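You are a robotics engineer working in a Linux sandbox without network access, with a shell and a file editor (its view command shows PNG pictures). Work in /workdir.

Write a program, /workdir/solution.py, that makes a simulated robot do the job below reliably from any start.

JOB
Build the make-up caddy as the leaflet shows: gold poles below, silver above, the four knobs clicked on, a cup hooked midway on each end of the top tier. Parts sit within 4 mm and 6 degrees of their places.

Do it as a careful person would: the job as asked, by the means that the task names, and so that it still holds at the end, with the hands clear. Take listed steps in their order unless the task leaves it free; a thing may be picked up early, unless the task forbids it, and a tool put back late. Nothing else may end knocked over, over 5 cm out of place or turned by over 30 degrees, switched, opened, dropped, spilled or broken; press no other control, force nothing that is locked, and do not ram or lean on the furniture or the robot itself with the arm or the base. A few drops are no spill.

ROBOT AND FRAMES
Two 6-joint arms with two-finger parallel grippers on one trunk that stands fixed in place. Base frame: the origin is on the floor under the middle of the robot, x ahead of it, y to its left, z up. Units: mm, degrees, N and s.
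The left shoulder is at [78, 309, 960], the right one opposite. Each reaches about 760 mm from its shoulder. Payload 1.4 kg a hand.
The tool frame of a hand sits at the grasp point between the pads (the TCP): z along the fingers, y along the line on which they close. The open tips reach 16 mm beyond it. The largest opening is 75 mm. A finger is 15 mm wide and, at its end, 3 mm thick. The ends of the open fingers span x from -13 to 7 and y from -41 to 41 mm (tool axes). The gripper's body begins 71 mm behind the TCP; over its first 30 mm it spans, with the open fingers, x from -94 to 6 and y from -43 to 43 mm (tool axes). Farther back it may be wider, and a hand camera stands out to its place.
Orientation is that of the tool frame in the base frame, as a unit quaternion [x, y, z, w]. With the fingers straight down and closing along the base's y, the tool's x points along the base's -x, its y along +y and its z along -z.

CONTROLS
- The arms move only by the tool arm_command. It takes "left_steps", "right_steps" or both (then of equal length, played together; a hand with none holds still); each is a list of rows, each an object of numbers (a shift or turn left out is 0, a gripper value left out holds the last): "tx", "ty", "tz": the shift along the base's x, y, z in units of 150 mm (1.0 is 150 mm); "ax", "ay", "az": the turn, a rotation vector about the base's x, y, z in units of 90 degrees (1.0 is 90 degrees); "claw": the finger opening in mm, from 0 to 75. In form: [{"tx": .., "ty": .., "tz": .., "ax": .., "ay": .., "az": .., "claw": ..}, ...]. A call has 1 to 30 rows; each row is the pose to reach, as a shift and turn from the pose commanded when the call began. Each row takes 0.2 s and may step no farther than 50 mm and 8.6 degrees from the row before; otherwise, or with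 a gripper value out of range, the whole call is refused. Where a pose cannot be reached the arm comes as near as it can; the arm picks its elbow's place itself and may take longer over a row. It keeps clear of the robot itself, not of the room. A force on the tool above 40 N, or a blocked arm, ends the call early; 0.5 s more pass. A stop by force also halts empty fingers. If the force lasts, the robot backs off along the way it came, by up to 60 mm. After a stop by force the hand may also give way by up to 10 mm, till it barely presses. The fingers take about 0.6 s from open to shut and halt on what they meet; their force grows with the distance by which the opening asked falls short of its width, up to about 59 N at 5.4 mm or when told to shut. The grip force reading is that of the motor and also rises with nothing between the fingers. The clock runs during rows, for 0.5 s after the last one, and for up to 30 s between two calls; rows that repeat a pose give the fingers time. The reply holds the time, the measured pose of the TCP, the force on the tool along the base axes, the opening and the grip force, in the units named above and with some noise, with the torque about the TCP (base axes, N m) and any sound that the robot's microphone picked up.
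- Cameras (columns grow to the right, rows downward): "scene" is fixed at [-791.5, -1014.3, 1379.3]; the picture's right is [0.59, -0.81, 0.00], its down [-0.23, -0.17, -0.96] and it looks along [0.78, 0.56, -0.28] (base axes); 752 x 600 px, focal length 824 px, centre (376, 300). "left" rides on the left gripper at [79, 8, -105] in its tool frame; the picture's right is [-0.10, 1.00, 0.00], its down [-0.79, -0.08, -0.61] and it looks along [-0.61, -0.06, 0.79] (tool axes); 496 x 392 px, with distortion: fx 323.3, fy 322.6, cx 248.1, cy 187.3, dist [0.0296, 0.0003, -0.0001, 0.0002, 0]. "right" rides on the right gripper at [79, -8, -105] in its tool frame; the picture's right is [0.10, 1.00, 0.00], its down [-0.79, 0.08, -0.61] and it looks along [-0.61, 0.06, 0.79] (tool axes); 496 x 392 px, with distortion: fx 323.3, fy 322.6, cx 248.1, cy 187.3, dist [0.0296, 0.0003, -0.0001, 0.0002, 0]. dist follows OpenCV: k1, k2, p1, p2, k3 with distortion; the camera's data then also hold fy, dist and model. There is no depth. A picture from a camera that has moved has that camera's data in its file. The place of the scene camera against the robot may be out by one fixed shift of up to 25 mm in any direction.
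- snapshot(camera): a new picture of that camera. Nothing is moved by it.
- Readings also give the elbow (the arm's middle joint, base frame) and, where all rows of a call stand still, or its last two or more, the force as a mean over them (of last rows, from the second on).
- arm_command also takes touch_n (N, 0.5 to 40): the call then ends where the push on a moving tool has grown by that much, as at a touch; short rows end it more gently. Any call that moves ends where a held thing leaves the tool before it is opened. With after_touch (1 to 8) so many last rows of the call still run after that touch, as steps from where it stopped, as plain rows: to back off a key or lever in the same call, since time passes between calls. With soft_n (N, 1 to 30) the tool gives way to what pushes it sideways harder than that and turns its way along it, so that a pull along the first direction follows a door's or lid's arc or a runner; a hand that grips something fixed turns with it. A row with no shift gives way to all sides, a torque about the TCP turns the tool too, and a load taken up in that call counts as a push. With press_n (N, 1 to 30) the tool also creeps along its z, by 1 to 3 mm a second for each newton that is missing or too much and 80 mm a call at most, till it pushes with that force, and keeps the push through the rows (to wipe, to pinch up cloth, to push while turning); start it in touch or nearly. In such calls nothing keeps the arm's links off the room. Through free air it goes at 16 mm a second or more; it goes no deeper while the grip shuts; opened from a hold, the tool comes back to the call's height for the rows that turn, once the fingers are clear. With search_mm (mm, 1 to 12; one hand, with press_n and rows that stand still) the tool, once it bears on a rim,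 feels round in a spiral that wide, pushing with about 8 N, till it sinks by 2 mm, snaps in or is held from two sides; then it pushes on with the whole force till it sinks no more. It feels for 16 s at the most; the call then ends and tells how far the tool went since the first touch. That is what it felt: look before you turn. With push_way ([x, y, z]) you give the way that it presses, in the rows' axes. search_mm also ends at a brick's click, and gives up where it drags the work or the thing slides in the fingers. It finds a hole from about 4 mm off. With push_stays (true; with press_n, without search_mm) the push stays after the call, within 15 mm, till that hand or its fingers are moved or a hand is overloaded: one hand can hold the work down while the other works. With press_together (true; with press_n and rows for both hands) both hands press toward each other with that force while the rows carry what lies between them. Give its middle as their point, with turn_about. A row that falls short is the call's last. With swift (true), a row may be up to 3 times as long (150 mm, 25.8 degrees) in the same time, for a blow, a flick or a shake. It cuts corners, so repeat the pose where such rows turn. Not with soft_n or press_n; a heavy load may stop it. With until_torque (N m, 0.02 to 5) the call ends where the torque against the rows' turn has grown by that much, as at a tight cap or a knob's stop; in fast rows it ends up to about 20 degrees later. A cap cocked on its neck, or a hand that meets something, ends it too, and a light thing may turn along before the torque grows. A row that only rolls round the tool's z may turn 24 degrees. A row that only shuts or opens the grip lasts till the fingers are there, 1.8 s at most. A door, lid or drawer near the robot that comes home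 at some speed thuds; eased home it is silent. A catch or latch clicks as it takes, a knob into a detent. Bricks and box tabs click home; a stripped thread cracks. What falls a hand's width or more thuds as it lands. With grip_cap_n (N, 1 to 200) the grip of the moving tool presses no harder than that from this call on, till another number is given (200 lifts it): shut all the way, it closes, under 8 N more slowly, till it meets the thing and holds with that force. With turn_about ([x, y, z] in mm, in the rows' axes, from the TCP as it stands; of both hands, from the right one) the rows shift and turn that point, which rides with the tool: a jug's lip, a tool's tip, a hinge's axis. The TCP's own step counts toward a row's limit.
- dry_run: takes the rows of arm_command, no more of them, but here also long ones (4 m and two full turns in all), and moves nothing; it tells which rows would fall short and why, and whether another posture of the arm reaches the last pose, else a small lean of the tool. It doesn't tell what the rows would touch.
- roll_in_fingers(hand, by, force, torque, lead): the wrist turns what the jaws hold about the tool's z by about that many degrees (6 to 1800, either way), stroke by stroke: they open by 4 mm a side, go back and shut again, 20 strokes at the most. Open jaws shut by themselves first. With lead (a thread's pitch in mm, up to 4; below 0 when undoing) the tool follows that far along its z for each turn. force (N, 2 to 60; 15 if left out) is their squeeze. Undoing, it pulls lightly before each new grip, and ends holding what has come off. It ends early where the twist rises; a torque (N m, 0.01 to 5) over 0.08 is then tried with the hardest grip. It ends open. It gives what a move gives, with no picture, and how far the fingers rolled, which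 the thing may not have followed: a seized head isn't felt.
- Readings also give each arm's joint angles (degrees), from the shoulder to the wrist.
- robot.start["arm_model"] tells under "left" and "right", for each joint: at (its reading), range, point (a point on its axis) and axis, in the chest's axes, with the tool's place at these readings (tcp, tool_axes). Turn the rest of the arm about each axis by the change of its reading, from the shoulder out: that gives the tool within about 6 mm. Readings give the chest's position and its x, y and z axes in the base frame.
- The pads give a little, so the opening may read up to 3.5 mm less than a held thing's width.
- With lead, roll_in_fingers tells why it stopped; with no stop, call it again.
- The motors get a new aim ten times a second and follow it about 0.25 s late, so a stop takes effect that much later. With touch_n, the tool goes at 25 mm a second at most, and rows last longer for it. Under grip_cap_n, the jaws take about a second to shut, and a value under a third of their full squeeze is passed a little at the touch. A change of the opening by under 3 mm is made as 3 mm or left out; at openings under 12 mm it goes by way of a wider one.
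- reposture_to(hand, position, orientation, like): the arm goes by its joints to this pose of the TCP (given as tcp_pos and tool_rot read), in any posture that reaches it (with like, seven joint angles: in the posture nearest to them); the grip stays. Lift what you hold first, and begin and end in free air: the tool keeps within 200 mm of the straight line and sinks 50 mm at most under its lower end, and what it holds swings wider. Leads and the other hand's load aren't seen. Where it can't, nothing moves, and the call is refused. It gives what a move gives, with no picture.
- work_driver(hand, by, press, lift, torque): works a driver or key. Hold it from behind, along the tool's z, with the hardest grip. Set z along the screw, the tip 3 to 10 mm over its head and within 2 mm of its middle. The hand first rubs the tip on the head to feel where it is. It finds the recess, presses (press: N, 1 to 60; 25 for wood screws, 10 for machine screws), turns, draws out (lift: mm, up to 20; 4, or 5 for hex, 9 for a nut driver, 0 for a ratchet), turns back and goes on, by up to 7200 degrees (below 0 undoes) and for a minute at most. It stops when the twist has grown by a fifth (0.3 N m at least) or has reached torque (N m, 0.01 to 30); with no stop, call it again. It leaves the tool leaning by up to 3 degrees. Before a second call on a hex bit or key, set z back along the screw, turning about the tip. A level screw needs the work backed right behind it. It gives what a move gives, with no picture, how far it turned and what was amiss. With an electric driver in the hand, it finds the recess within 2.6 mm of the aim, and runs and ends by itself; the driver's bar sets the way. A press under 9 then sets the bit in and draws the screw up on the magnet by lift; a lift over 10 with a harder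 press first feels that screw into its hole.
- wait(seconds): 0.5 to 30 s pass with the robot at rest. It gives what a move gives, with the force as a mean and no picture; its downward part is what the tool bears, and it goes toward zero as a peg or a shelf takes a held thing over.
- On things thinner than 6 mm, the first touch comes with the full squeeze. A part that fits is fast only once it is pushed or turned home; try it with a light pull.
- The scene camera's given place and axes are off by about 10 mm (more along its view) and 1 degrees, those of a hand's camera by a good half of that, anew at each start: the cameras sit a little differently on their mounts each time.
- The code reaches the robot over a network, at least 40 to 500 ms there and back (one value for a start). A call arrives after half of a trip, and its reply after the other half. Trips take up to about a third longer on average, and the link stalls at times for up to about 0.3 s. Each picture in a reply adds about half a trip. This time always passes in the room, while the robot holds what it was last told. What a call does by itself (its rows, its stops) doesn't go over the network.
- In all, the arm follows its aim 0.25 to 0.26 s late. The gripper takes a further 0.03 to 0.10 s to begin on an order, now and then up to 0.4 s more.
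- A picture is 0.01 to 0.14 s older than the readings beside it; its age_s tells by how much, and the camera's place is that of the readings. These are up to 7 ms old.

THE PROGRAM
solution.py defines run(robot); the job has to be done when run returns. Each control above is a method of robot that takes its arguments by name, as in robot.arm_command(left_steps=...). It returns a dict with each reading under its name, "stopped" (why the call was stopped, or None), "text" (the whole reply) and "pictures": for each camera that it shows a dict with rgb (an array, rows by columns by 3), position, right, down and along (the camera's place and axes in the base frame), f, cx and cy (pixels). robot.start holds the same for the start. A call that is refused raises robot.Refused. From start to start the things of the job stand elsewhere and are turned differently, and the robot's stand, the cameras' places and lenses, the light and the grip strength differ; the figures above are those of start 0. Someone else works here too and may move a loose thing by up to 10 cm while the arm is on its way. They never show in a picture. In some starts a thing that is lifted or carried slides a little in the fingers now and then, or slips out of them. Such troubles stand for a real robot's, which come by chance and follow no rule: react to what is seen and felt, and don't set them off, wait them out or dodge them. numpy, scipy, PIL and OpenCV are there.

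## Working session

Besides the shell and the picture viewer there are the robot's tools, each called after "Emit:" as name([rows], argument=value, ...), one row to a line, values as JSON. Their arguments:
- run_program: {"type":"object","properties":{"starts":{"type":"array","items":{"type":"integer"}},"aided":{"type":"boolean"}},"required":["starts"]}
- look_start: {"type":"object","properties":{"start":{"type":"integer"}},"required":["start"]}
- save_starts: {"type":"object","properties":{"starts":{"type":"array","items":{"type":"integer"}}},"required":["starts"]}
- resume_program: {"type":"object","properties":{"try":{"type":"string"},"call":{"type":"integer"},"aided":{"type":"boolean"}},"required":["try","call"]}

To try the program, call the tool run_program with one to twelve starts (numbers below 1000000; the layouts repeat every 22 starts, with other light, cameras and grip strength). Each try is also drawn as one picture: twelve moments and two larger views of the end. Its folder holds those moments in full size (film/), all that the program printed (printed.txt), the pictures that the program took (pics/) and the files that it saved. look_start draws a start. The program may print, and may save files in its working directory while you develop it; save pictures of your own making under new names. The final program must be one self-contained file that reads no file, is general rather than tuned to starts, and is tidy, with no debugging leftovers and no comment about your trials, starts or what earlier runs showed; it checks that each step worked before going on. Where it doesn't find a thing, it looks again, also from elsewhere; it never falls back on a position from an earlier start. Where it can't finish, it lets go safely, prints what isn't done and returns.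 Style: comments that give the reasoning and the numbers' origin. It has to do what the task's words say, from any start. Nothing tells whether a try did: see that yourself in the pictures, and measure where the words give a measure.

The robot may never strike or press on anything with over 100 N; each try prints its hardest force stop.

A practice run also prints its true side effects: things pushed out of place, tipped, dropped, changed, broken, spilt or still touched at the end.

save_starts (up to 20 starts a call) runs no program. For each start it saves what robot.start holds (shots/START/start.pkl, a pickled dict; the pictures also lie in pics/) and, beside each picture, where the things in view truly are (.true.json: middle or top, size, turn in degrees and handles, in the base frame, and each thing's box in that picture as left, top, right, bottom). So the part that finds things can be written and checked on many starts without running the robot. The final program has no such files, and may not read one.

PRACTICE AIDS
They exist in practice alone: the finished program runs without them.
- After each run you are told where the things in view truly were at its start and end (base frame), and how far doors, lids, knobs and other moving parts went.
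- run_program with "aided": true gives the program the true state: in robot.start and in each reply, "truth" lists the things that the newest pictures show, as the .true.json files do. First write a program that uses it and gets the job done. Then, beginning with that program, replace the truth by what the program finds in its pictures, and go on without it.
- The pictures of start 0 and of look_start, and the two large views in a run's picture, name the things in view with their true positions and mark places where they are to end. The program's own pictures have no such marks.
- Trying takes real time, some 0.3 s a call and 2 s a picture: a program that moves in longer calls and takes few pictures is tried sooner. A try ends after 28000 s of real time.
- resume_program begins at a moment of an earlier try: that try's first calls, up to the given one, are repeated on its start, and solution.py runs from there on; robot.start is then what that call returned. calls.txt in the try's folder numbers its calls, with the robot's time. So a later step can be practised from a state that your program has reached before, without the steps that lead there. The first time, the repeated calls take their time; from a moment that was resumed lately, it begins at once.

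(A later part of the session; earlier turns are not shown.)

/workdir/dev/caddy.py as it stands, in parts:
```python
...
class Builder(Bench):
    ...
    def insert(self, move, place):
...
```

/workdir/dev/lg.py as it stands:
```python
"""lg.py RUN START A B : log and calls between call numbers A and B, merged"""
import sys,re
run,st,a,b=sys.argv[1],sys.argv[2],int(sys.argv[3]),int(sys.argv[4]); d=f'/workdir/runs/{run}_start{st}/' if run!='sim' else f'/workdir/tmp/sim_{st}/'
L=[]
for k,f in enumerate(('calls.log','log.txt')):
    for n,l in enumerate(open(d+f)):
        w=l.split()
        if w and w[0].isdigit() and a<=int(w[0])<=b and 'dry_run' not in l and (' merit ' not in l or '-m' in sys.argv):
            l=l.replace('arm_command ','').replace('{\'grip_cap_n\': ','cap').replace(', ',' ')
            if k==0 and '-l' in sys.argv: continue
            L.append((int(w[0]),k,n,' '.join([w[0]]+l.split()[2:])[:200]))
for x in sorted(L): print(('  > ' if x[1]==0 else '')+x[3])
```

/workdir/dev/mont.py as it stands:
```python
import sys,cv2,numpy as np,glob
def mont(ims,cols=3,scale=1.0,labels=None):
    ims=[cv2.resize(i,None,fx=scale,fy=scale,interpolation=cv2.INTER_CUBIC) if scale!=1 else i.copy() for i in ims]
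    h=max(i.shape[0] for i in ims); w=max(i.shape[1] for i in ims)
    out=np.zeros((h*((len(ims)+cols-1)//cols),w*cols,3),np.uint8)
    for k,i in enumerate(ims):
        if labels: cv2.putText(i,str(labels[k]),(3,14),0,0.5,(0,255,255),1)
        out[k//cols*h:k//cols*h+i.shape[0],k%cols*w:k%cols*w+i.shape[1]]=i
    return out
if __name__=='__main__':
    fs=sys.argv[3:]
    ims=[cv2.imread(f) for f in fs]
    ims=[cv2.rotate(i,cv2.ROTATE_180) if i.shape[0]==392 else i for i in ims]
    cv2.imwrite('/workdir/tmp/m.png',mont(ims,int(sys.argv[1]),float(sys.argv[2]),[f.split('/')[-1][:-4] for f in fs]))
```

```bash
cd /workdir; python3 dev/lg.py 018 28 624 652 | cut -c1-230 | grep -v "merit\|dry_run"; grep -n "^6[0-3][0-9] silver" runs/018_start28/truth.log | cut -c1-700; python3 dev/lg.py 018 28 672 672 -m -l | head -30; ls runs/018_start28/pics | grep "^6[5-7]\|^7[0-4]"
```

```text
  > 625 right 14 [-129.7 -429.8 5.8 -12.5 34.3 -64.9] [271.6 -428.1 1007.5] F [0.1 0.0 0.2] w 74.6 0.1
  > 627 left 16 [-144.3 -418.7 -115.6 -14.1 -13.3 -30.0] [334.1 -322.5 864.9] F [-2.1 2.6 0.0] w 33.6 0.1
628 look ((silver pole 0.78))
628 pick silver pole [0.6 -1.1 0.1 0.1 -0.1 0.0]
  > 629 left 3 [1.4 -2.8 -12.0 -0.9 -0.3 0.3] [335.6 -325.3 855.1] F [-0.2 1.8 0.4] w 33.6 0.1
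  > 630 left 3 [-0.3 -0.0 -12.0 0.0 0.2 0.1] [335.4 -326.4 844.4] F [0.3 0.5 0.6] w 33.6 0.0
  > 631 left 3 [-0.1 1.0 -12.0 0.0 0.2 0.1] [335.0 -324.9 831.9] F [0.5 -0.7 0.1] w 33.6 0.0
  > 632 left 1 [0.3 -0.5 -5.1 0.3 -0.2 -0.2] [335.6 -324.8 825.4] F [-0.2 0.8 0.2] w 33.6 0.1
633 look ((silver pole 0.89))
633 pick silver pole [0.5 -1.0 0.1 0.1 -0.1 0.0]
  > 634 left 3 [-0.2 -0.7 -12.0 0.0 -0.2 -0.3] [335.3 -325.9 814.2] F [-1.0 1.9 0.5] w 33.6 0.1
  > 635 left 2 [0.0 0.4 -6.0 0.2 -0.1 -0.2] [335.9 -325.6 808.7] F [1.3 -0.1 -0.3] w 33.6 0.0
  > 636 left 1 [-0.6 0.1 -3.7 0.2 0.2 0.1] [334.4 -327.1 805.3] F [-1.1 3.1 0.1] w 33.6 0.2
  > 637 left 1 [0.9 1.6 -0.3 -0.0 0.1 0.1] [335.7 -324.6 802.7] F [0.9 -3.0 0.0] w 33.6 0.1
  > 638 left 1 [-0.3 -0.7 1.8 -0.2 -0.0 -0.0] [335.0 -324.5 802.3] F [0.9 -2.0 -0.9] w 33.6 0.1
  > 639 left 1 [0.1 -0.5 1.4 -0.1 -0.0 -0.0] [335.2 -324.8 802.8] F [-0.5 -0.3 -0.4] w 33.6 0.1
  > 640 left 1 [0.0 -0.4 1.1 -0.1 -0.0 -0.0] [335.3 -325.0 804.3] F [0.1 -1.3 0.0] w 33.6 0.0
640 at [-0.0 -0.5 0.7 -0.2 -0.0 0.0] [0.1 -1.3 0.0]
  > 641 left 3 [0.0 0.0 0.0 0.0 0.0 0.0] 0.0 cap200} [335.2 -324.8 804.3] F [1.4 -2.3 0.6] w 12.8 58.2
641 width 12.80 14.00
  > 642 left 6 [0.8 1.0 60.6 0.0 0.0 0.0] [337.0 -324.7 865.0] F [1.4 -2.9 -0.8] w 12.8 57.8
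643 look ((silver pole 0.93))
643 held [-2.1 -0.0 -1.5 0.3 -0.1 -0.5] 12.80
643 watch -0.14 195 [11.6 -237.2 107.5] False
  > 645 right 22 [101.4 414.8 -28.8 19.5 -48.7 115.4] [371.2 -15.8 979.5] F [0.9 0.0 0.4] w 74.6 0.1
646 look ((tier 0.88))
  > 648 right 22 [-101.3 -413.9 30.7 -19.5 48.8 -115.1] [271.8 -429.1 1009.6] F [-0.7 -0.2 -0.8] w 74.6 0.0
  > 650 left 13 [49.2 420.3 114.0 1.9 -1.2 60.0] [404.0 -165.4 947.5] F [0.3 -0.2 -0.4] w 0.0 44.2 stopped in row 6 (left hand): the held thing left the tool; the commanded pose is now the measured one ['
650 TROUBLE silver pole 3 the silver pole slipped out of the left hand
651 done silver pole 3 cpu 169.18 rss 368
13:623 silver pole 2 | base [428 5 775] y-91 t0 | tier [624 229 766] y-157 t4 | tier [428 5 877] y-91 t0 | gold [477 92 833] y-46 t0 | silver [329 -379 797] y-91 t0 | gold [381 94 833] y-17 t0 | silver [330 -327 797] y-91 t0 | gold [378 -82 833] y-74 t0 | silver [474 -84 919] y-136 t0 | gold [474 -84 833] y-105 t0 | silver [478 92 919] y-61 t0 | cup [408 195 776] y-63 t0 | cup [411 -296 776] y-1 t0 | knob [463 273 764] y123 t83 | knob [386 -377 764] y59 t83 | knob [573 -218 763] y-83 t82
672 merit tier 0.93 294 1.00
672 merit gold pole 0.83 122 0.23
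672 merit gold pole 0.78 211 0.27
672 merit silver pole 0.90 153 1
672 merit base 0.73 282 0.54
672 merit tier 0.94 294 1.00
672 merit cup 0.91 467 0.89
672 merit knob 0.79 194 0.79
672 review gold pole 0.39 [-0.3 1.4 -0.5 1.0 0.5 -0.0]
672 review gold pole 0.43 [-0.4 0.5 -1.0 0.7 0.1 -0.0]
672 review silver pole 0.88 [-0.2 0.3 -0.8 0.6 0.1 0.0]
672 review base 0.73 [0.8 0.3 0.0 -0.3 0.1 -0.0]
672 review tier 0.92 [-0.2 -0.2 0.1 0.1 -0.1 0.1]
672 review cup 0.90 None
672 review knob 0.77 None
672 find silver pole 0.64 [391.2 -88.7 762.9]
672 == silver pole 3
672 direct (inf 1.03) right
661_left.json
661_left.png
662_right.json
662_right.png
663_scene.json
663_scene.png
668_left.json
668_left.png
673_left.json
673_left.png
702_left.json
702_left.png
705_right.json
705_right.png
710_right.json
710_right.png
713_right.json
713_right.png
718_right.json
718_right.png
723_right.json
723_right.png
729_right.json
729_right.png
732_left.json
732_left.png
735_right.json
735_right.png
736_left.json
736_left.png
740_left.json
740_left.png
741_right.json
741_right.png
745_left.json
745_left.png
746_right.json
746_right.png
749_left.json
749_left.png
```

```bash
cd /workdir; for x in "22 733" "28 75" "28 123" "28 455" "33 127" "33 763" "39 786" "41 896" "31 177" "31 261" "31 691"; do set -- $x; echo "=== $1 $2"; python3 dev/lg.py 018 $1 $(($2-10)) $2 -l -m | cut -c1-150 | tail -7; done; python3 - <<'EOF'
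import sys; sys.path.insert(0,'/workdir/dev')
import cv2,numpy as np
from mont import mont
L=[(22,733),(28,75),(28,123),(28,455),(33,127),(33,763),(39,786),(41,896)]
ims=[cv2.imread('/workdir/runs/018_start%d/ov/%04d.jpg'%x) for x in L]
print([i.shape for i in ims])
ims=[i[:, :992] for i in ims]
cv2.imwrite('/workdir/tmp/m.png',mont([i[150:750,200:800] for i in ims],4,0.8,L))
EOF
```

```text
=== 22 733
729 done knob 1 cpu 154.95 rss 383
729 == knob 2
729 direct (inf inf 0.59) left
733 kept knob 0.06 61 0.28 50 16.35 11.10
733 merit knob 0.06 61 0.07
733 look ((knob 0.08))
733 TROUBLE knob 2 the knob is not where it was
=== 28 75
69 pick knob [-0.3 0.1 -0.5 -0.9 0.8 0.1]
72 at [0.7 -1.3 0.2 -0.2 0.2 -0.1] [-1.8 -3.5 9.0]
73 width 18.90 21.00
75 kept knob 0.55 24 0.50 24 0.00 -1.28
75 merit knob 0.55 24 0.00
75 look ((knob 0.15))
75 TROUBLE base the knob is not where it was
=== 28 123
118 merit knob 0.48 85 0.81
118 look ((knob 0.48))
118 pick knob [-0.0 0.5 0.2 -0.8 0.0 -0.1]
123 kept knob 0.37 81 0.44 78 3.38 5.48
123 merit knob 0.37 81 0.78
123 look ((knob 0.38))
123 TROUBLE base the knob is not where it was
=== 28 455
451 merit knob 0.61 92 0.85
451 look ((knob 0.60))
451 pick knob [0.2 -0.7 0.0 -0.1 0.0 0.6]
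455 kept knob 0.40 88 0.42 88 1.79 1.54
455 merit knob 0.40 88 0.80
455 look ((knob 0.41))
455 TROUBLE silver pole 1 the knob is not where it was
=== 33 127
123 rests [-0.7 0.6 0.5 -0.1 0.2 0.6]
123 prepare knob [660.1 31.4 765.4] False inf
123 detour 4.86 left [540.4 123.2 762.0]
127 kept knob 0.21 62 0.37 54 14.68 8.47
127 merit knob 0.21 62 0.00
127 look ((knob 0.07))
127 TROUBLE base the knob is not where it was
=== 33 763
759 merit knob 0.65 103 0.85
759 look ((knob 0.63))
759 pick knob [-0.2 1.1 -0.2 -0.1 0.0 0.4]
763 kept knob 0.45 94 0.60 94 6.69 10.72
763 merit knob 0.45 94 0.79
763 look ((knob 0.46))
763 TROUBLE knob 2 the knob is not where it was
=== 39 786
780 pick knob [0.3 -0.8 -0.2 -0.1 0.2 0.4]
783 at [-0.3 -0.1 -0.6 0.2 -0.3 -0.0] [-0.1 -0.1 0.7]
784 width 19.10 21.00
786 kept knob 0.50 29 0.48 29 1.51 -0.75
786 merit knob 0.50 29 0.08
786 look ((knob 0.19))
786 TROUBLE knob 3 the knob is not where it was
=== 41 896
890 rests [1.5 1.6 -0.1 0.2 0.2 1.0]
890 direct (inf) left
890 detour 4.86 right [553.5 -294.6 762.3]
896 refit knob 0.42 107 0.50 106 0.25 8.05
896 merit knob 0.50 106 0.72
896 look ((knob 0.50))
896 TROUBLE knob 4 the knob is not where it was
=== 31 177
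173 prepare knob [369.7 211.1 764.4] False 0.04
173 prepare knob [320.6 163.2 764.3] False 0.11
173 direct (0.04 0.15 0.16 0.23) right
177 kept gold pole 0.61 93 0.68 90 1.06 6.16
177 merit gold pole 0.61 93 0.35
177 look ((gold pole 0.43))
177 TROUBLE gold pole 1 the gold pole is not where it was
=== 31 261
255 seated [0.3 0.6 0.9 -0.0 -0.2 0.0]
256 done gold pole 1 cpu 62.45 rss 343
256 == gold pole 2
256 direct (0.06 0.17 0.08) right
261 merit gold pole 0.71 96 0.35
261 look ((gold pole 0.49))
261 TROUBLE gold pole 2 the gold pole is not where it was
=== 31 691
687 prepare knob [368.5 211.3 765.0] False 0.03
687 prepare knob [319.6 163.8 764.6] False 0.09
687 direct (0.86) left
691 kept tier 0.39 88 0.56 71 58.34 12.22
691 merit tier 0.39 88 1.00
691 look ((tier 0.40))
691 TROUBLE upper tier the tier is not where it was
[(784, 992, 3), (784, 992, 3), (784, 992, 3), (784, 992, 3), (784, 992, 3), (784, 992, 3), (784, 992, 3), (784, 992, 3)]
```

View /workdir/tmp/m.png

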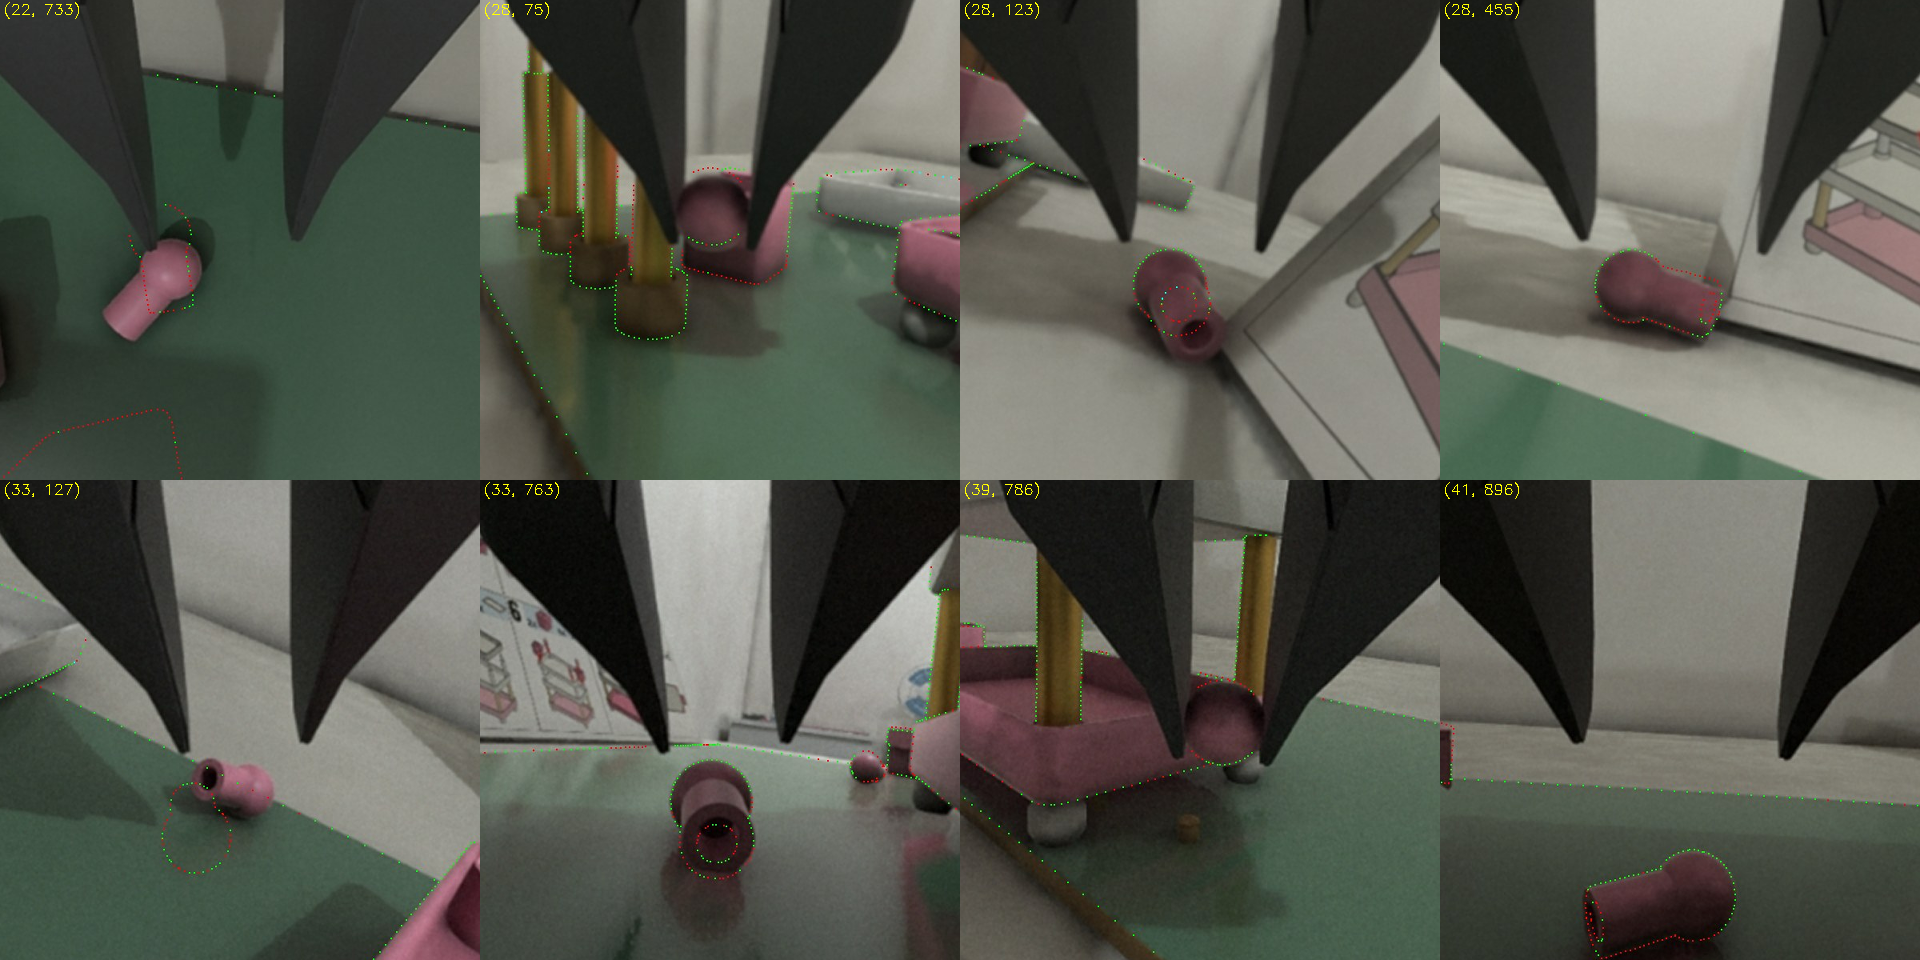

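```bash
cd /workdir; python3 dev/lg.py 018 37 850 948 | cut -c1-170 | grep -v "merit\|dry_run\|watched" | sed 's/ w 1[89].*[0-9]$//' | head -120
```

```text
  > 850 left 3 [-1.7 3.0 -12.0 -0.3 0.4 -0.3] [477.5 55.4 1032.5] F [2.2 -0.3 0.1]
  > 851 left 2 [0.7 -1.6 -8.8 -0.6 -0.6 -0.4] [476.9 54.7 1021.5] F [2.4 -0.4 0.2]
  > 852 left 1 [1.3 -0.9 -2.8 -0.1 -0.1 0.1] [477.7 53.0 1021.1] F [0.6 0.1 1.2]
  > 853 left 1 [0.5 0.8 -2.4 0.0 0.2 0.2] [478.5 53.4 1019.4] F [0.2 0.0 1.3]
855 look ((knob 0.80) (tier 0.90))
855 watch 0.01 197 [16.4 -188.1 70.9] False
  > 857 right 19 [213.0 415.0 -4.1 13.9 -49.9 111.4] [483.3 -12.2 1005.6] F [-2.3 -0.9 -0.1] w 74.9 0.2
859 look ((knob 0.76) (tier 0.76))
859 gap 12 [-1.1 -0.6 25.6 0.8 2.1 -0.0] [-1.6 -0.0 3.6 1.0 2.3 -0.0]
  > 860 left 2 [-0.2 1.0 -8.0 -0.8 -2.1 0.3] [478.9 54.3 1007.5] F [2.7 0.4 -0.1]
  > 861 left 1 [-0.7 0.1 -1.5 -0.2 -0.4 -0.3] [478.3 54.5 1006.2] F [2.3 -0.4 -0.7]
863 look ((knob 0.78) (tier 0.78))
863 gap 3 [-0.7 -1.0 12.3 -0.5 0.6 -0.0] [-0.7 -1.1 -0.1 -0.5 0.5 -0.0]
  > 864 left 1 [0.4 0.7 0.0 0.5 -0.6 0.2] [478.8 54.4 1007.6] F [0.2 -0.6 0.1]
  > 865 left 1 [-0.2 0.8 -1.3 0.5 -0.1 0.2] [478.3 55.3 1007.1] F [2.1 0.0 0.4]
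867 look ((knob 0.87) (tier 0.76))
867 gap 3 [-0.4 0.0 13.2 0.0 0.2 -0.0] [-0.2 -0.0 0.2 0.1 0.4 -0.0]
  > 868 left 1 [0.2 -0.0 -0.9 -0.0 -0.2 0.2] [478.2 55.3 1007.0] F [1.2 -0.7 -0.2]
  > 869 left 1 [0.2 -0.1 -0.8 0.0 -0.2 0.1] [478.3 54.9 1005.6] F [2.7 -0.6 -0.3]
  > 870 left 2 [0.0 0.3 -5.1 -0.2 0.5 -0.2] [478.7 54.7 1003.9] F [0.1 -0.1 0.7]
870 push [0.4 -0.4 -1.7 0.2 -0.4 0.2] 995.21 [0.1 -0.1 0.7] 3.41
  > 871 left 2 [-0.4 0.4 -5.1 -0.2 0.4 -0.2] [478.6 55.8 998.8] F [0.5 -0.2 0.8]
871 push [0.3 0.8 -5.0 -0.0 0.1 0.2] 990.19 [0.5 -0.2 0.8] 3.41
  > 872 left 2 [-0.3 -0.8 -5.0 0.0 -0.1 -0.2] [479.1 54.2 995.7] F [-0.4 1.2 2.9]
872 push [0.9 -0.8 -3.1 -0.6 0.1 -0.3] 987.05 [-0.4 1.2 2.9] 5.30
  > 873 left 2 [-0.8 0.8 -5.0 0.6 -0.0 0.3] [478.8 52.1 995.2] F [1.0 0.7 4.2]
873 push [0.9 -2.9 -0.8 -1.9 -0.9 -0.6] 986.29 [1.0 0.7 4.2] 9.76
  > 874 left 6 [-1.3 9.9 -14.7 5.7 1.8 1.6] [479.8 54.8 992.6] F [-0.5 -0.4 8.2]
874 push [1.6 0.0 -2.6 0.2 -0.3 -0.2] 984.00 [-0.5 -0.4 8.2] 21.84
  > 875 left 4 [-2.1 4.3 -8.6 2.0 0.8 0.7] [478.7 54.4 991.4] F [0.4 0.2 13.3]
875 push [0.5 -0.3 -1.2 0.3 -0.3 0.0] 982.76 [0.4 0.2 13.3] 29.22
  > 876 left 4 [-1.1 4.7 -8.6 1.9 0.8 0.5] [479.3 55.1 990.2] F [0.8 0.9 17.3]
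876 push [1.1 0.4 -1.2 0.2 -0.6 0.4] 981.48 [0.8 0.9 17.3] 36.65
  > 877 left 4 [-1.7 3.9 -8.7 2.0 1.2 0.1] [481.1 54.8 987.2] F [-0.4 0.1 19.4]
877 push [2.9 0.2 -2.9 0.3 -0.1 0.5] 978.54 [-0.4 0.1 19.4] 42.37
  > 878 left 4 [-3.6 4.2 -8.7 1.9 0.7 0.0] [481.4 54.2 985.4] F [0.2 1.6 23.2]
878 push [3.2 -0.4 -1.8 0.4 -0.1 0.5] 976.75 [0.2 1.6 23.2] 49.24
  > 879 left 4 [-3.9 4.8 -8.7 1.8 0.6 0.0] [479.5 54.4 980.4] F [-1.2 1.6 24.1]
879 push [1.4 -0.1 -5.0 0.5 -0.1 0.5] 971.74 [-1.2 1.6 24.1] 52.90
  > 880 left 4 [-2.0 4.5 -8.7 1.8 0.7 0.0] [479.5 54.6 979.0] F [-1.1 2.0 27.2]
880 push [1.4 0.1 -1.3 0.7 -0.3 0.5] 970.34 [-1.1 2.0 27.2] 60.15
  > 881 left 11 [17.0 -37.0 76.4 -17.6 -6.8 -2.8] [478.1 53.7 997.3] F [1.7 -0.7 1.2]
881 eased [0.1 -1.2 3.2 -0.6 -0.2 -0.0] [1.7 -0.7 1.2] False
881 missed [0.1 -1.2 3.2 -0.6 -0.2 -0.0] [1.7 -0.7 1.2]
  > 882 left 2 [0.1 0.2 19.9 0.0 -0.0 0.0] [479.8 54.8 1015.4] F [-0.4 0.1 -0.8]
884 look ((knob 0.79) (tier 0.83))
884 hover [4.0 -0.3 -2.5 -2.4 0.5 -1.5]
  > 885 left 1 [-1.7 -0.8 -0.7 1.0 0.1 0.3] [479.2 54.5 1014.2] F [-0.2 1.2 -0.4]
887 look ((knob 0.89) (tier 0.61))
887 gap 12 [1.6 1.1 20.4 0.0 0.2 -0.0] [0.8 0.8 -0.4 0.2 0.0 0.0]
  > 888 left 2 [-1.8 -1.2 -6.0 -0.0 -0.2 0.1] [476.4 53.8 1009.4] F [2.0 0.1 0.0]
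  > 889 left 1 [1.0 -0.4 -3.4 -0.1 -0.4 0.0] [477.2 53.5 1007.0] F [1.2 0.1 1.8]
  > 890 left 1 [0.2 -0.1 -1.0 -0.1 0.5 -0.1] [477.9 54.2 1005.9] F [-0.5 0.5 -0.5]
892 look ((knob 0.86) (tier 0.80))
892 gap 3 [0.1 0.8 12.8 0.0 -0.2 0.0] [-0.5 -0.0 0.7 -0.1 -0.0 -0.0]
  > 893 left 1 [0.0 -0.8 -0.6 -0.0 0.2 -0.1] [477.6 52.8 1005.0] F [-2.1 1.1 -1.2]
  > 894 left 2 [0.2 0.6 -5.0 -0.1 0.0 0.1] [476.6 53.2 1000.0] F [0.9 -0.2 1.1]
894 push [-1.2 -0.1 -4.9 0.2 0.2 -0.1] 992.09 [0.9 -0.2 1.1] 0.00
  > 895 left 2 [1.2 0.1 -5.0 -0.2 -0.2 0.1] [479.2 51.7 996.6] F [1.9 1.4 2.3]
895 push [1.6 -1.6 -3.6 -1.3 -0.2 -0.2] 988.42 [1.9 1.4 2.3] 1.56
  > 896 left 2 [-1.4 1.5 -5.0 1.3 0.2 0.3] [478.3 50.6 995.8] F [-0.2 1.0 3.3]
896 push [0.7 -2.6 -1.0 -1.1 -0.6 -0.2] 987.55 [-0.2 1.0 3.3] 5.78
  > 897 left 6 [-1.5 9.8 -14.5 4.8 1.6 1.1] [478.5 54.3 993.3] F [0.5 -0.1 7.8]
897 push [0.6 1.2 -2.4 0.7 -0.1 0.2] 985.33 [0.5 -0.1 7.8] 17.80
  > 898 left 4 [-1.4 3.2 -8.5 1.5 0.7 0.3] [479.5 54.0 991.5] F [-2.1 0.2 11.2]
898 push [1.7 0.9 -1.8 0.7 -0.3 0.2] 983.49 [-2.1 0.2 11.2] 24.48
  > 899 left 4 [-2.4 3.5 -8.5 1.5 0.9 0.3] [480.2 52.9 989.9] F [-1.0 0.8 14.6]
899 push [2.5 -0.2 -1.6 0.2 -0.5 0.1] 981.78 [-1.0 0.8 14.6] 31.41
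  > 900 left 4 [-3.1 4.5 -8.6 2.0 1.1 0.4] [480.5 52.4 988.9] F [-0.5 2.7 18.5]
900 push [2.8 -0.6 -1.0 0.2 -0.7 0.3] 980.72 [-0.5 2.7 18.5] 39.05
  > 901 left 4 [-3.5 5.0 -8.7 2.0 1.3 0.3] [478.9 53.6 985.9] F [-0.9 1.2 22.2]
901 push [1.2 0.6 -3.0 0.1 -0.5 0.4] 977.74 [-0.9 1.2 22.2] 44.75
  > 902 left 4 [-1.9 3.8 -8.7 2.1 1.1 0.1] [480.4 53.4 982.1] F [-0.5 1.6 23.4]
902 push [2.6 0.5 -3.6 0.6 0.3 0.3] 974.11 [-0.5 1.6 23.4] 49.61
  > 903 left 4 [-3.4 3.9 -8.5 1.6 0.3 0.2] [477.9 53.1 979.5] F [0.3 2.1 27.9]
903 push [0.2 0.2 -2.6 0.5 0.0 0.2] 971.45 [0.3 2.1 27.9] 55.48
  > 904 left 4 [-0.9 4.2 -8.5 1.7 0.6 0.3] [479.8 53.0 978.1] F [-0.3 2.4 33.7]
904 push [2.1 0.1 -1.4 0.4 0.1 0.6] 969.98 [-0.3 2.4 33.7] 62.58
  > 905 left 12 [18.4 -39.8 80.3 -18.3 -7.5 -3.3] [477.6 51.7 996.2] F [-2.3 0.3 0.0]
905 eased [-0.0 -1.7 2.8 -0.8 -0.1 -0.0] [-2.3 0.3 0.0] False
905 missed [-0.0 -1.7 2.8 -0.8 -0.1 -0.0] [-2.3 0.3 0.0]
  > 906 left 2 [0.1 0.2 20.4 0.0 -0.0 0.0] [477.7 52.6 1014.9] F [-0.4 -1.0 -0.5]
908 look ((knob 0.82) (tier 0.79))
908 hover [3.8 -0.4 -2.2 -2.7 -0.3 -1.4]
910 look ((knob 0.81) (tier 0.82))
910 gap 12 [0.4 0.1 21.0 0.2 0.3 -0.0] [0.0 0.0 0.0 0.2 0.0 0.0]
  > 911 left 2 [0.3 -0.6 -6.0 -0.3 -0.3 0.3] [478.1 52.1 1009.2] F [1.5 -0.3 0.3]
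  > 912 left 1 [-0.2 -0.3 -3.0 -0.3 -0.4 -0.0] [478.1 52.1 1004.7] F [3.3 -0.2 -0.3]
  > 913 left 1 [-0.2 -0.3 1.5 -0.1 -0.2 -0.4] [478.4 52.4 1007.1] F [-2.9 -0.1 -1.6]
915 look ((knob 0.88) (tier 0.77))
915 gap 3 [1.7 0.1 13.5 0.5 -0.3 0.0] [0.1 0.1 0.4 0.4 -0.0 0.0]
  > 916 left 1 [-0.6 -0.4 -1.3 -0.5 0.3 -0.1] [475.8 51.2 1004.1] F [2.1 -0.4 0.3]
  > 917 left 1 [2.1 0.8 1.7 -0.5 -0.0 -0.2] [478.1 51.8 1008.1] F [-1.7 -0.3 -0.8]
  > 918 left 1 [-0.1 0.1 -1.7 0.3 0.3 0.2] [478.4 51.7 1007.9] F [-2.2 -0.5 -1.2]
  > 919 left 1 [-0.2 0.1 -1.0 0.2 0.1 0.1] [478.4 51.6 1007.2] F [-0.9 -0.4 0.2]
  > 920 left 1 [-0.2 0.2 -0.7 0.1 0.0 0.1] [478.3 51.1 1006.6] F [1.0 0.3 0.4]
  > 921 left 2 [-0.4 0.9 -5.0 0.0 -0.0 -0.1] [477.4 53.0 1001.2] F [-0.1 0.1 0.3]
921 push [-0.6 1.1 -5.3 0.2 0.5 0.2] 992.87 [-0.1 0.1 0.3] -0.36
  > 922 left 2 [0.5 -1.1 -4.9 -0.2 -0.5 -0.2] [479.2 51.2 999.7] F [-0.1 -0.5 2.7]
922 push [1.3 -0.7 -1.6 -0.5 -0.1 -0.3] 991.23 [-0.1 -0.5 2.7] 3.09
  > 923 left 2 [-1.3 0.7 -5.0 0.5 0.2 0.4] [479.1 49.3 999.5] F [0.9 -0.3 5.7]
923 push [1.4 -2.7 -0.5 -1.8 -0.8 -0.7] 990.78 [0.9 -0.3 5.7] 7.87
  > 924 left 2 [0.8 0.3 9.7 -0.3 0.3 -0.1] [477.9 53.3 1001.3] F [-1.1 0.1 -0.8]
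924 eased [0.9 0.5 7.7 -0.5 0.1 -0.0] [-1.1 0.1 -0.8] False
924 missed [0.9 0.5 7.7 -0.5 0.1 -0.0] [-1.1 0.1 -0.8]
  > 925 left 2 [0.1 0.1 15.5 0.0 -0.0 0.0] [477.9 53.1 1015.7] F [-0.9 0.2 -1.1]
927 look ((knob 0.81) (tier 0.83))
927 hover [4.2 -0.5 -2.3 -2.9 -1.0 -1.5]
  > 928 left 1 [-1.8 -0.7 -0.9 0.3 -0.5 0.2] [475.9 52.6 1012.8] F [2.7 -0.1 0.9]
  > 929 left 1 [0.3 -0.2 2.0 -0.5 -0.2 -0.2] [476.5 52.7 1013.6] F [-0.1 1.1 -0.3]
931 look ((knob 0.86) (tier 0.60))
931 gap 12 [-0.4 -0.9 19.5 -0.0 0.1 -0.0] [1.0 0.4 -0.4 -0.4 -0.0 -0.0]
  > 932 left 2 [-1.3 -1.0 -6.0 0.0 -0.1 -0.3] [476.0 51.8 1011.3] F [1.0 -0.6 -0.4]
  > 933 left 1 [-0.9 -0.3 -5.2 0.4 -0.0 -0.1] [475.7 51.8 1007.7] F [1.4 0.1 0.0]
  > 934 left 1 [-0.6 -0.3 -1.6 0.1 0.3 0.3] [475.0 51.8 1004.5] F [2.2 0.4 0.1]
936 look ((knob 0.85) (tier 0.81))
936 gap 3 [-1.4 -1.0 9.9 -0.7 0.0 -0.0] [0.4 0.5 -0.7 -0.6 0.0 -0.0]
  > 937 left 1 [-0.1 -1.2 2.3 0.6 0.0 0.0] [475.4 49.4 1006.7] F [-2.4 1.1 -0.7]
  > 938 left 1 [-0.4 1.2 -0.6 0.1 0.3 0.3] [475.1 50.3 1005.0] F [1.4 -0.7 0.1]
940 look ((knob 0.72) (tier 0.84))
```

```bash
cd /workdir; python3 dev/lg.py 018 37 780 1500 -l | cut -c1-150 | grep "==\|direct\|detour\|held\|hover\|eased\|TROUBLE\|seated\|width" ; python3 - <<'EOF'
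import sys; sys.path.insert(0,'/workdir/dev')
import cv2,numpy as np
from mont import mont
L=[867,892]
ims=[cv2.imread('/workdir/runs/018_start37/ov/%04d.jpg'%x) for x in L]
cv2.imwrite('/workdir/tmp/m.png',mont(ims,1,0.9,L))
EOF
```

```text
780 width 19.10 21.00
783 held [0.2 0.2 -0.2 -0.3 -1.7 0.6] 19.10
791 hover [-0.6 0.2 1.1 -0.3 -2.7 1.0]
815 eased [1.7 -1.2 -0.6 0.3 -0.4 0.0] [-0.3 0.0 -0.5] True snap
819 seated [-0.1 0.4 -0.1 0.2 0.1 -0.0] snap
820 == knob 2
820 direct (2.19 2.10 6.20) left
836 width 19.10 21.00
839 held [0.6 -0.3 1.5 0.5 0.7 -0.0] 19.10
849 hover [1.5 -0.4 0.9 0.6 0.5 -0.1]
881 eased [0.1 -1.2 3.2 -0.6 -0.2 -0.0] [1.7 -0.7 1.2] False
884 hover [4.0 -0.3 -2.5 -2.4 0.5 -1.5]
905 eased [-0.0 -1.7 2.8 -0.8 -0.1 -0.0] [-2.3 0.3 0.0] False
908 hover [3.8 -0.4 -2.2 -2.7 -0.3 -1.4]
924 eased [0.9 0.5 7.7 -0.5 0.1 -0.0] [-1.1 0.1 -0.8] False
927 hover [4.2 -0.5 -2.3 -2.9 -1.0 -1.5]
946 eased [-2.6 -3.6 11.9 -0.6 0.1 -0.0] [-2.3 0.4 -0.4] False
948 TROUBLE knob 2 the knob does not go home
950 == knob 2
950 direct (1.71) left
955 hover [-0.3 -0.0 0.6 -0.4 -2.2 0.3]
978 eased [-1.0 -2.0 2.8 -1.0 -0.1 -0.0] [-0.3 0.3 -0.3] False
982 hover [0.0 -0.1 0.2 -0.1 -2.2 1.1]
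1004 eased [-0.0 0.1 2.6 -0.9 -0.5 -0.0] [-0.6 -0.1 -0.8] False
1008 hover [0.2 -0.1 0.1 -0.4 -2.8 1.4]
1032 eased [1.0 -2.4 2.6 -0.5 -0.6 -0.0] [-0.3 1.0 0.4] False
1035 hover [0.3 -0.3 0.2 -1.0 -2.6 1.5]
1059 eased [0.4 -1.7 3.8 -0.6 -0.5 -0.0] [-0.4 0.9 -0.3] False
1061 TROUBLE knob 2 the knob does not go home
1063 == knob 2
1063 detour 0.99 left [576.8 253.5 762.0]
1078 direct (0.68) left
1089 width 19.10 21.00
1092 held [-0.1 0.0 0.8 -0.0 0.5 0.2] 19.10
1099 hover [-0.8 -0.1 1.5 -0.1 1.2 0.2]
1118 eased [1.0 0.2 0.0 -0.1 -0.2 -0.0] [-0.5 1.1 -2.4] True snap
1122 seated [-0.3 0.4 -0.1 0.2 -0.1 0.0] snap
1123 == knob 3
1123 direct (2.14 2.33) right
1137 width 19.10 21.00
1140 held [1.2 0.3 0.0 0.4 -2.0 -0.7] 19.10
1148 hover [0.9 0.2 1.0 0.8 -2.1 -0.8]
1179 eased [0.7 0.9 0.8 -0.0 0.0 0.0] [-0.6 -1.9 -1.7] True snap
1183 seated [-0.6 -0.1 0.2 0.0 -0.1 -0.0] snap
1184 == knob 4
1184 direct (1.33) right
1198 width 19.10 21.00
1201 held [0.1 -0.0 1.8 -0.0 0.2 -0.1] 19.10
1208 hover [2.7 -0.1 -1.3 -0.6 -1.6 -0.6]
1229 eased [0.7 0.2 1.5 0.3 0.4 0.0] [-1.3 1.2 0.0] False
1232 hover [3.1 -0.1 -1.1 -0.6 -3.5 -0.7]
1260 eased [-0.9 1.8 0.8 0.7 -0.1 0.0] [0.9 -0.9 0.0] False
1263 hover [3.6 -0.1 -0.9 0.2 -7.5 0.3]
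1288 eased [1.0 -0.3 3.0 0.1 0.1 0.0] [0.9 -0.7 0.6] False
1291 hover [3.7 0.2 -1.8 1.0 -5.4 1.5]
1317 eased [0.7 0.3 1.8 0.4 0.2 0.0] [-1.2 0.9 0.6] False
1319 TROUBLE knob 4 the knob does not go home
1321 == knob 4
1321 direct (0.92) right
1326 hover [-0.0 -0.0 -0.5 -0.2 0.1 0.2]
1347 eased [-0.3 0.7 1.0 1.2 0.0 0.0] [1.1 -0.3 1.5] False
1351 hover [-0.2 -0.0 0.3 -0.1 -1.1 0.3]
1377 eased [-0.5 0.2 1.8 0.3 -0.0 0.0] [-0.2 -0.2 -0.6] False
1380 hover [-0.1 -0.2 -0.1 -0.3 -1.2 1.0]
1403 eased [-0.8 0.5 1.5 0.5 0.7 0.0] [1.3 0.7 0.5] False
1406 hover [-0.3 -0.0 0.4 -0.3 -0.4 1.6]
1427 eased [-0.5 0.5 2.7 0.5 0.0 0.0] [0.3 0.5 -0.1] False
1428 TROUBLE knob 4 the knob does not go home
1430 == knob 4
1430 detour 1.50 right [576.2 -283.1 762.0]
1444 direct (1.41) right
1458 width 19.10 21.00
1461 held [0.8 0.1 0.4 0.3 -1.0 -0.1] 19.10
1468 hover [0.5 -0.4 1.1 0.5 -1.6 0.2]
1488 eased [0.2 -0.4 1.7 0.0 -0.1 0.0] [-0.7 -0.7 -2.3] True snap
1492 seated [0.0 0.3 -0.2 -0.0 0.1 -0.0] snap
1493 == cup 1
1493 direct (inf 0.29) left
```

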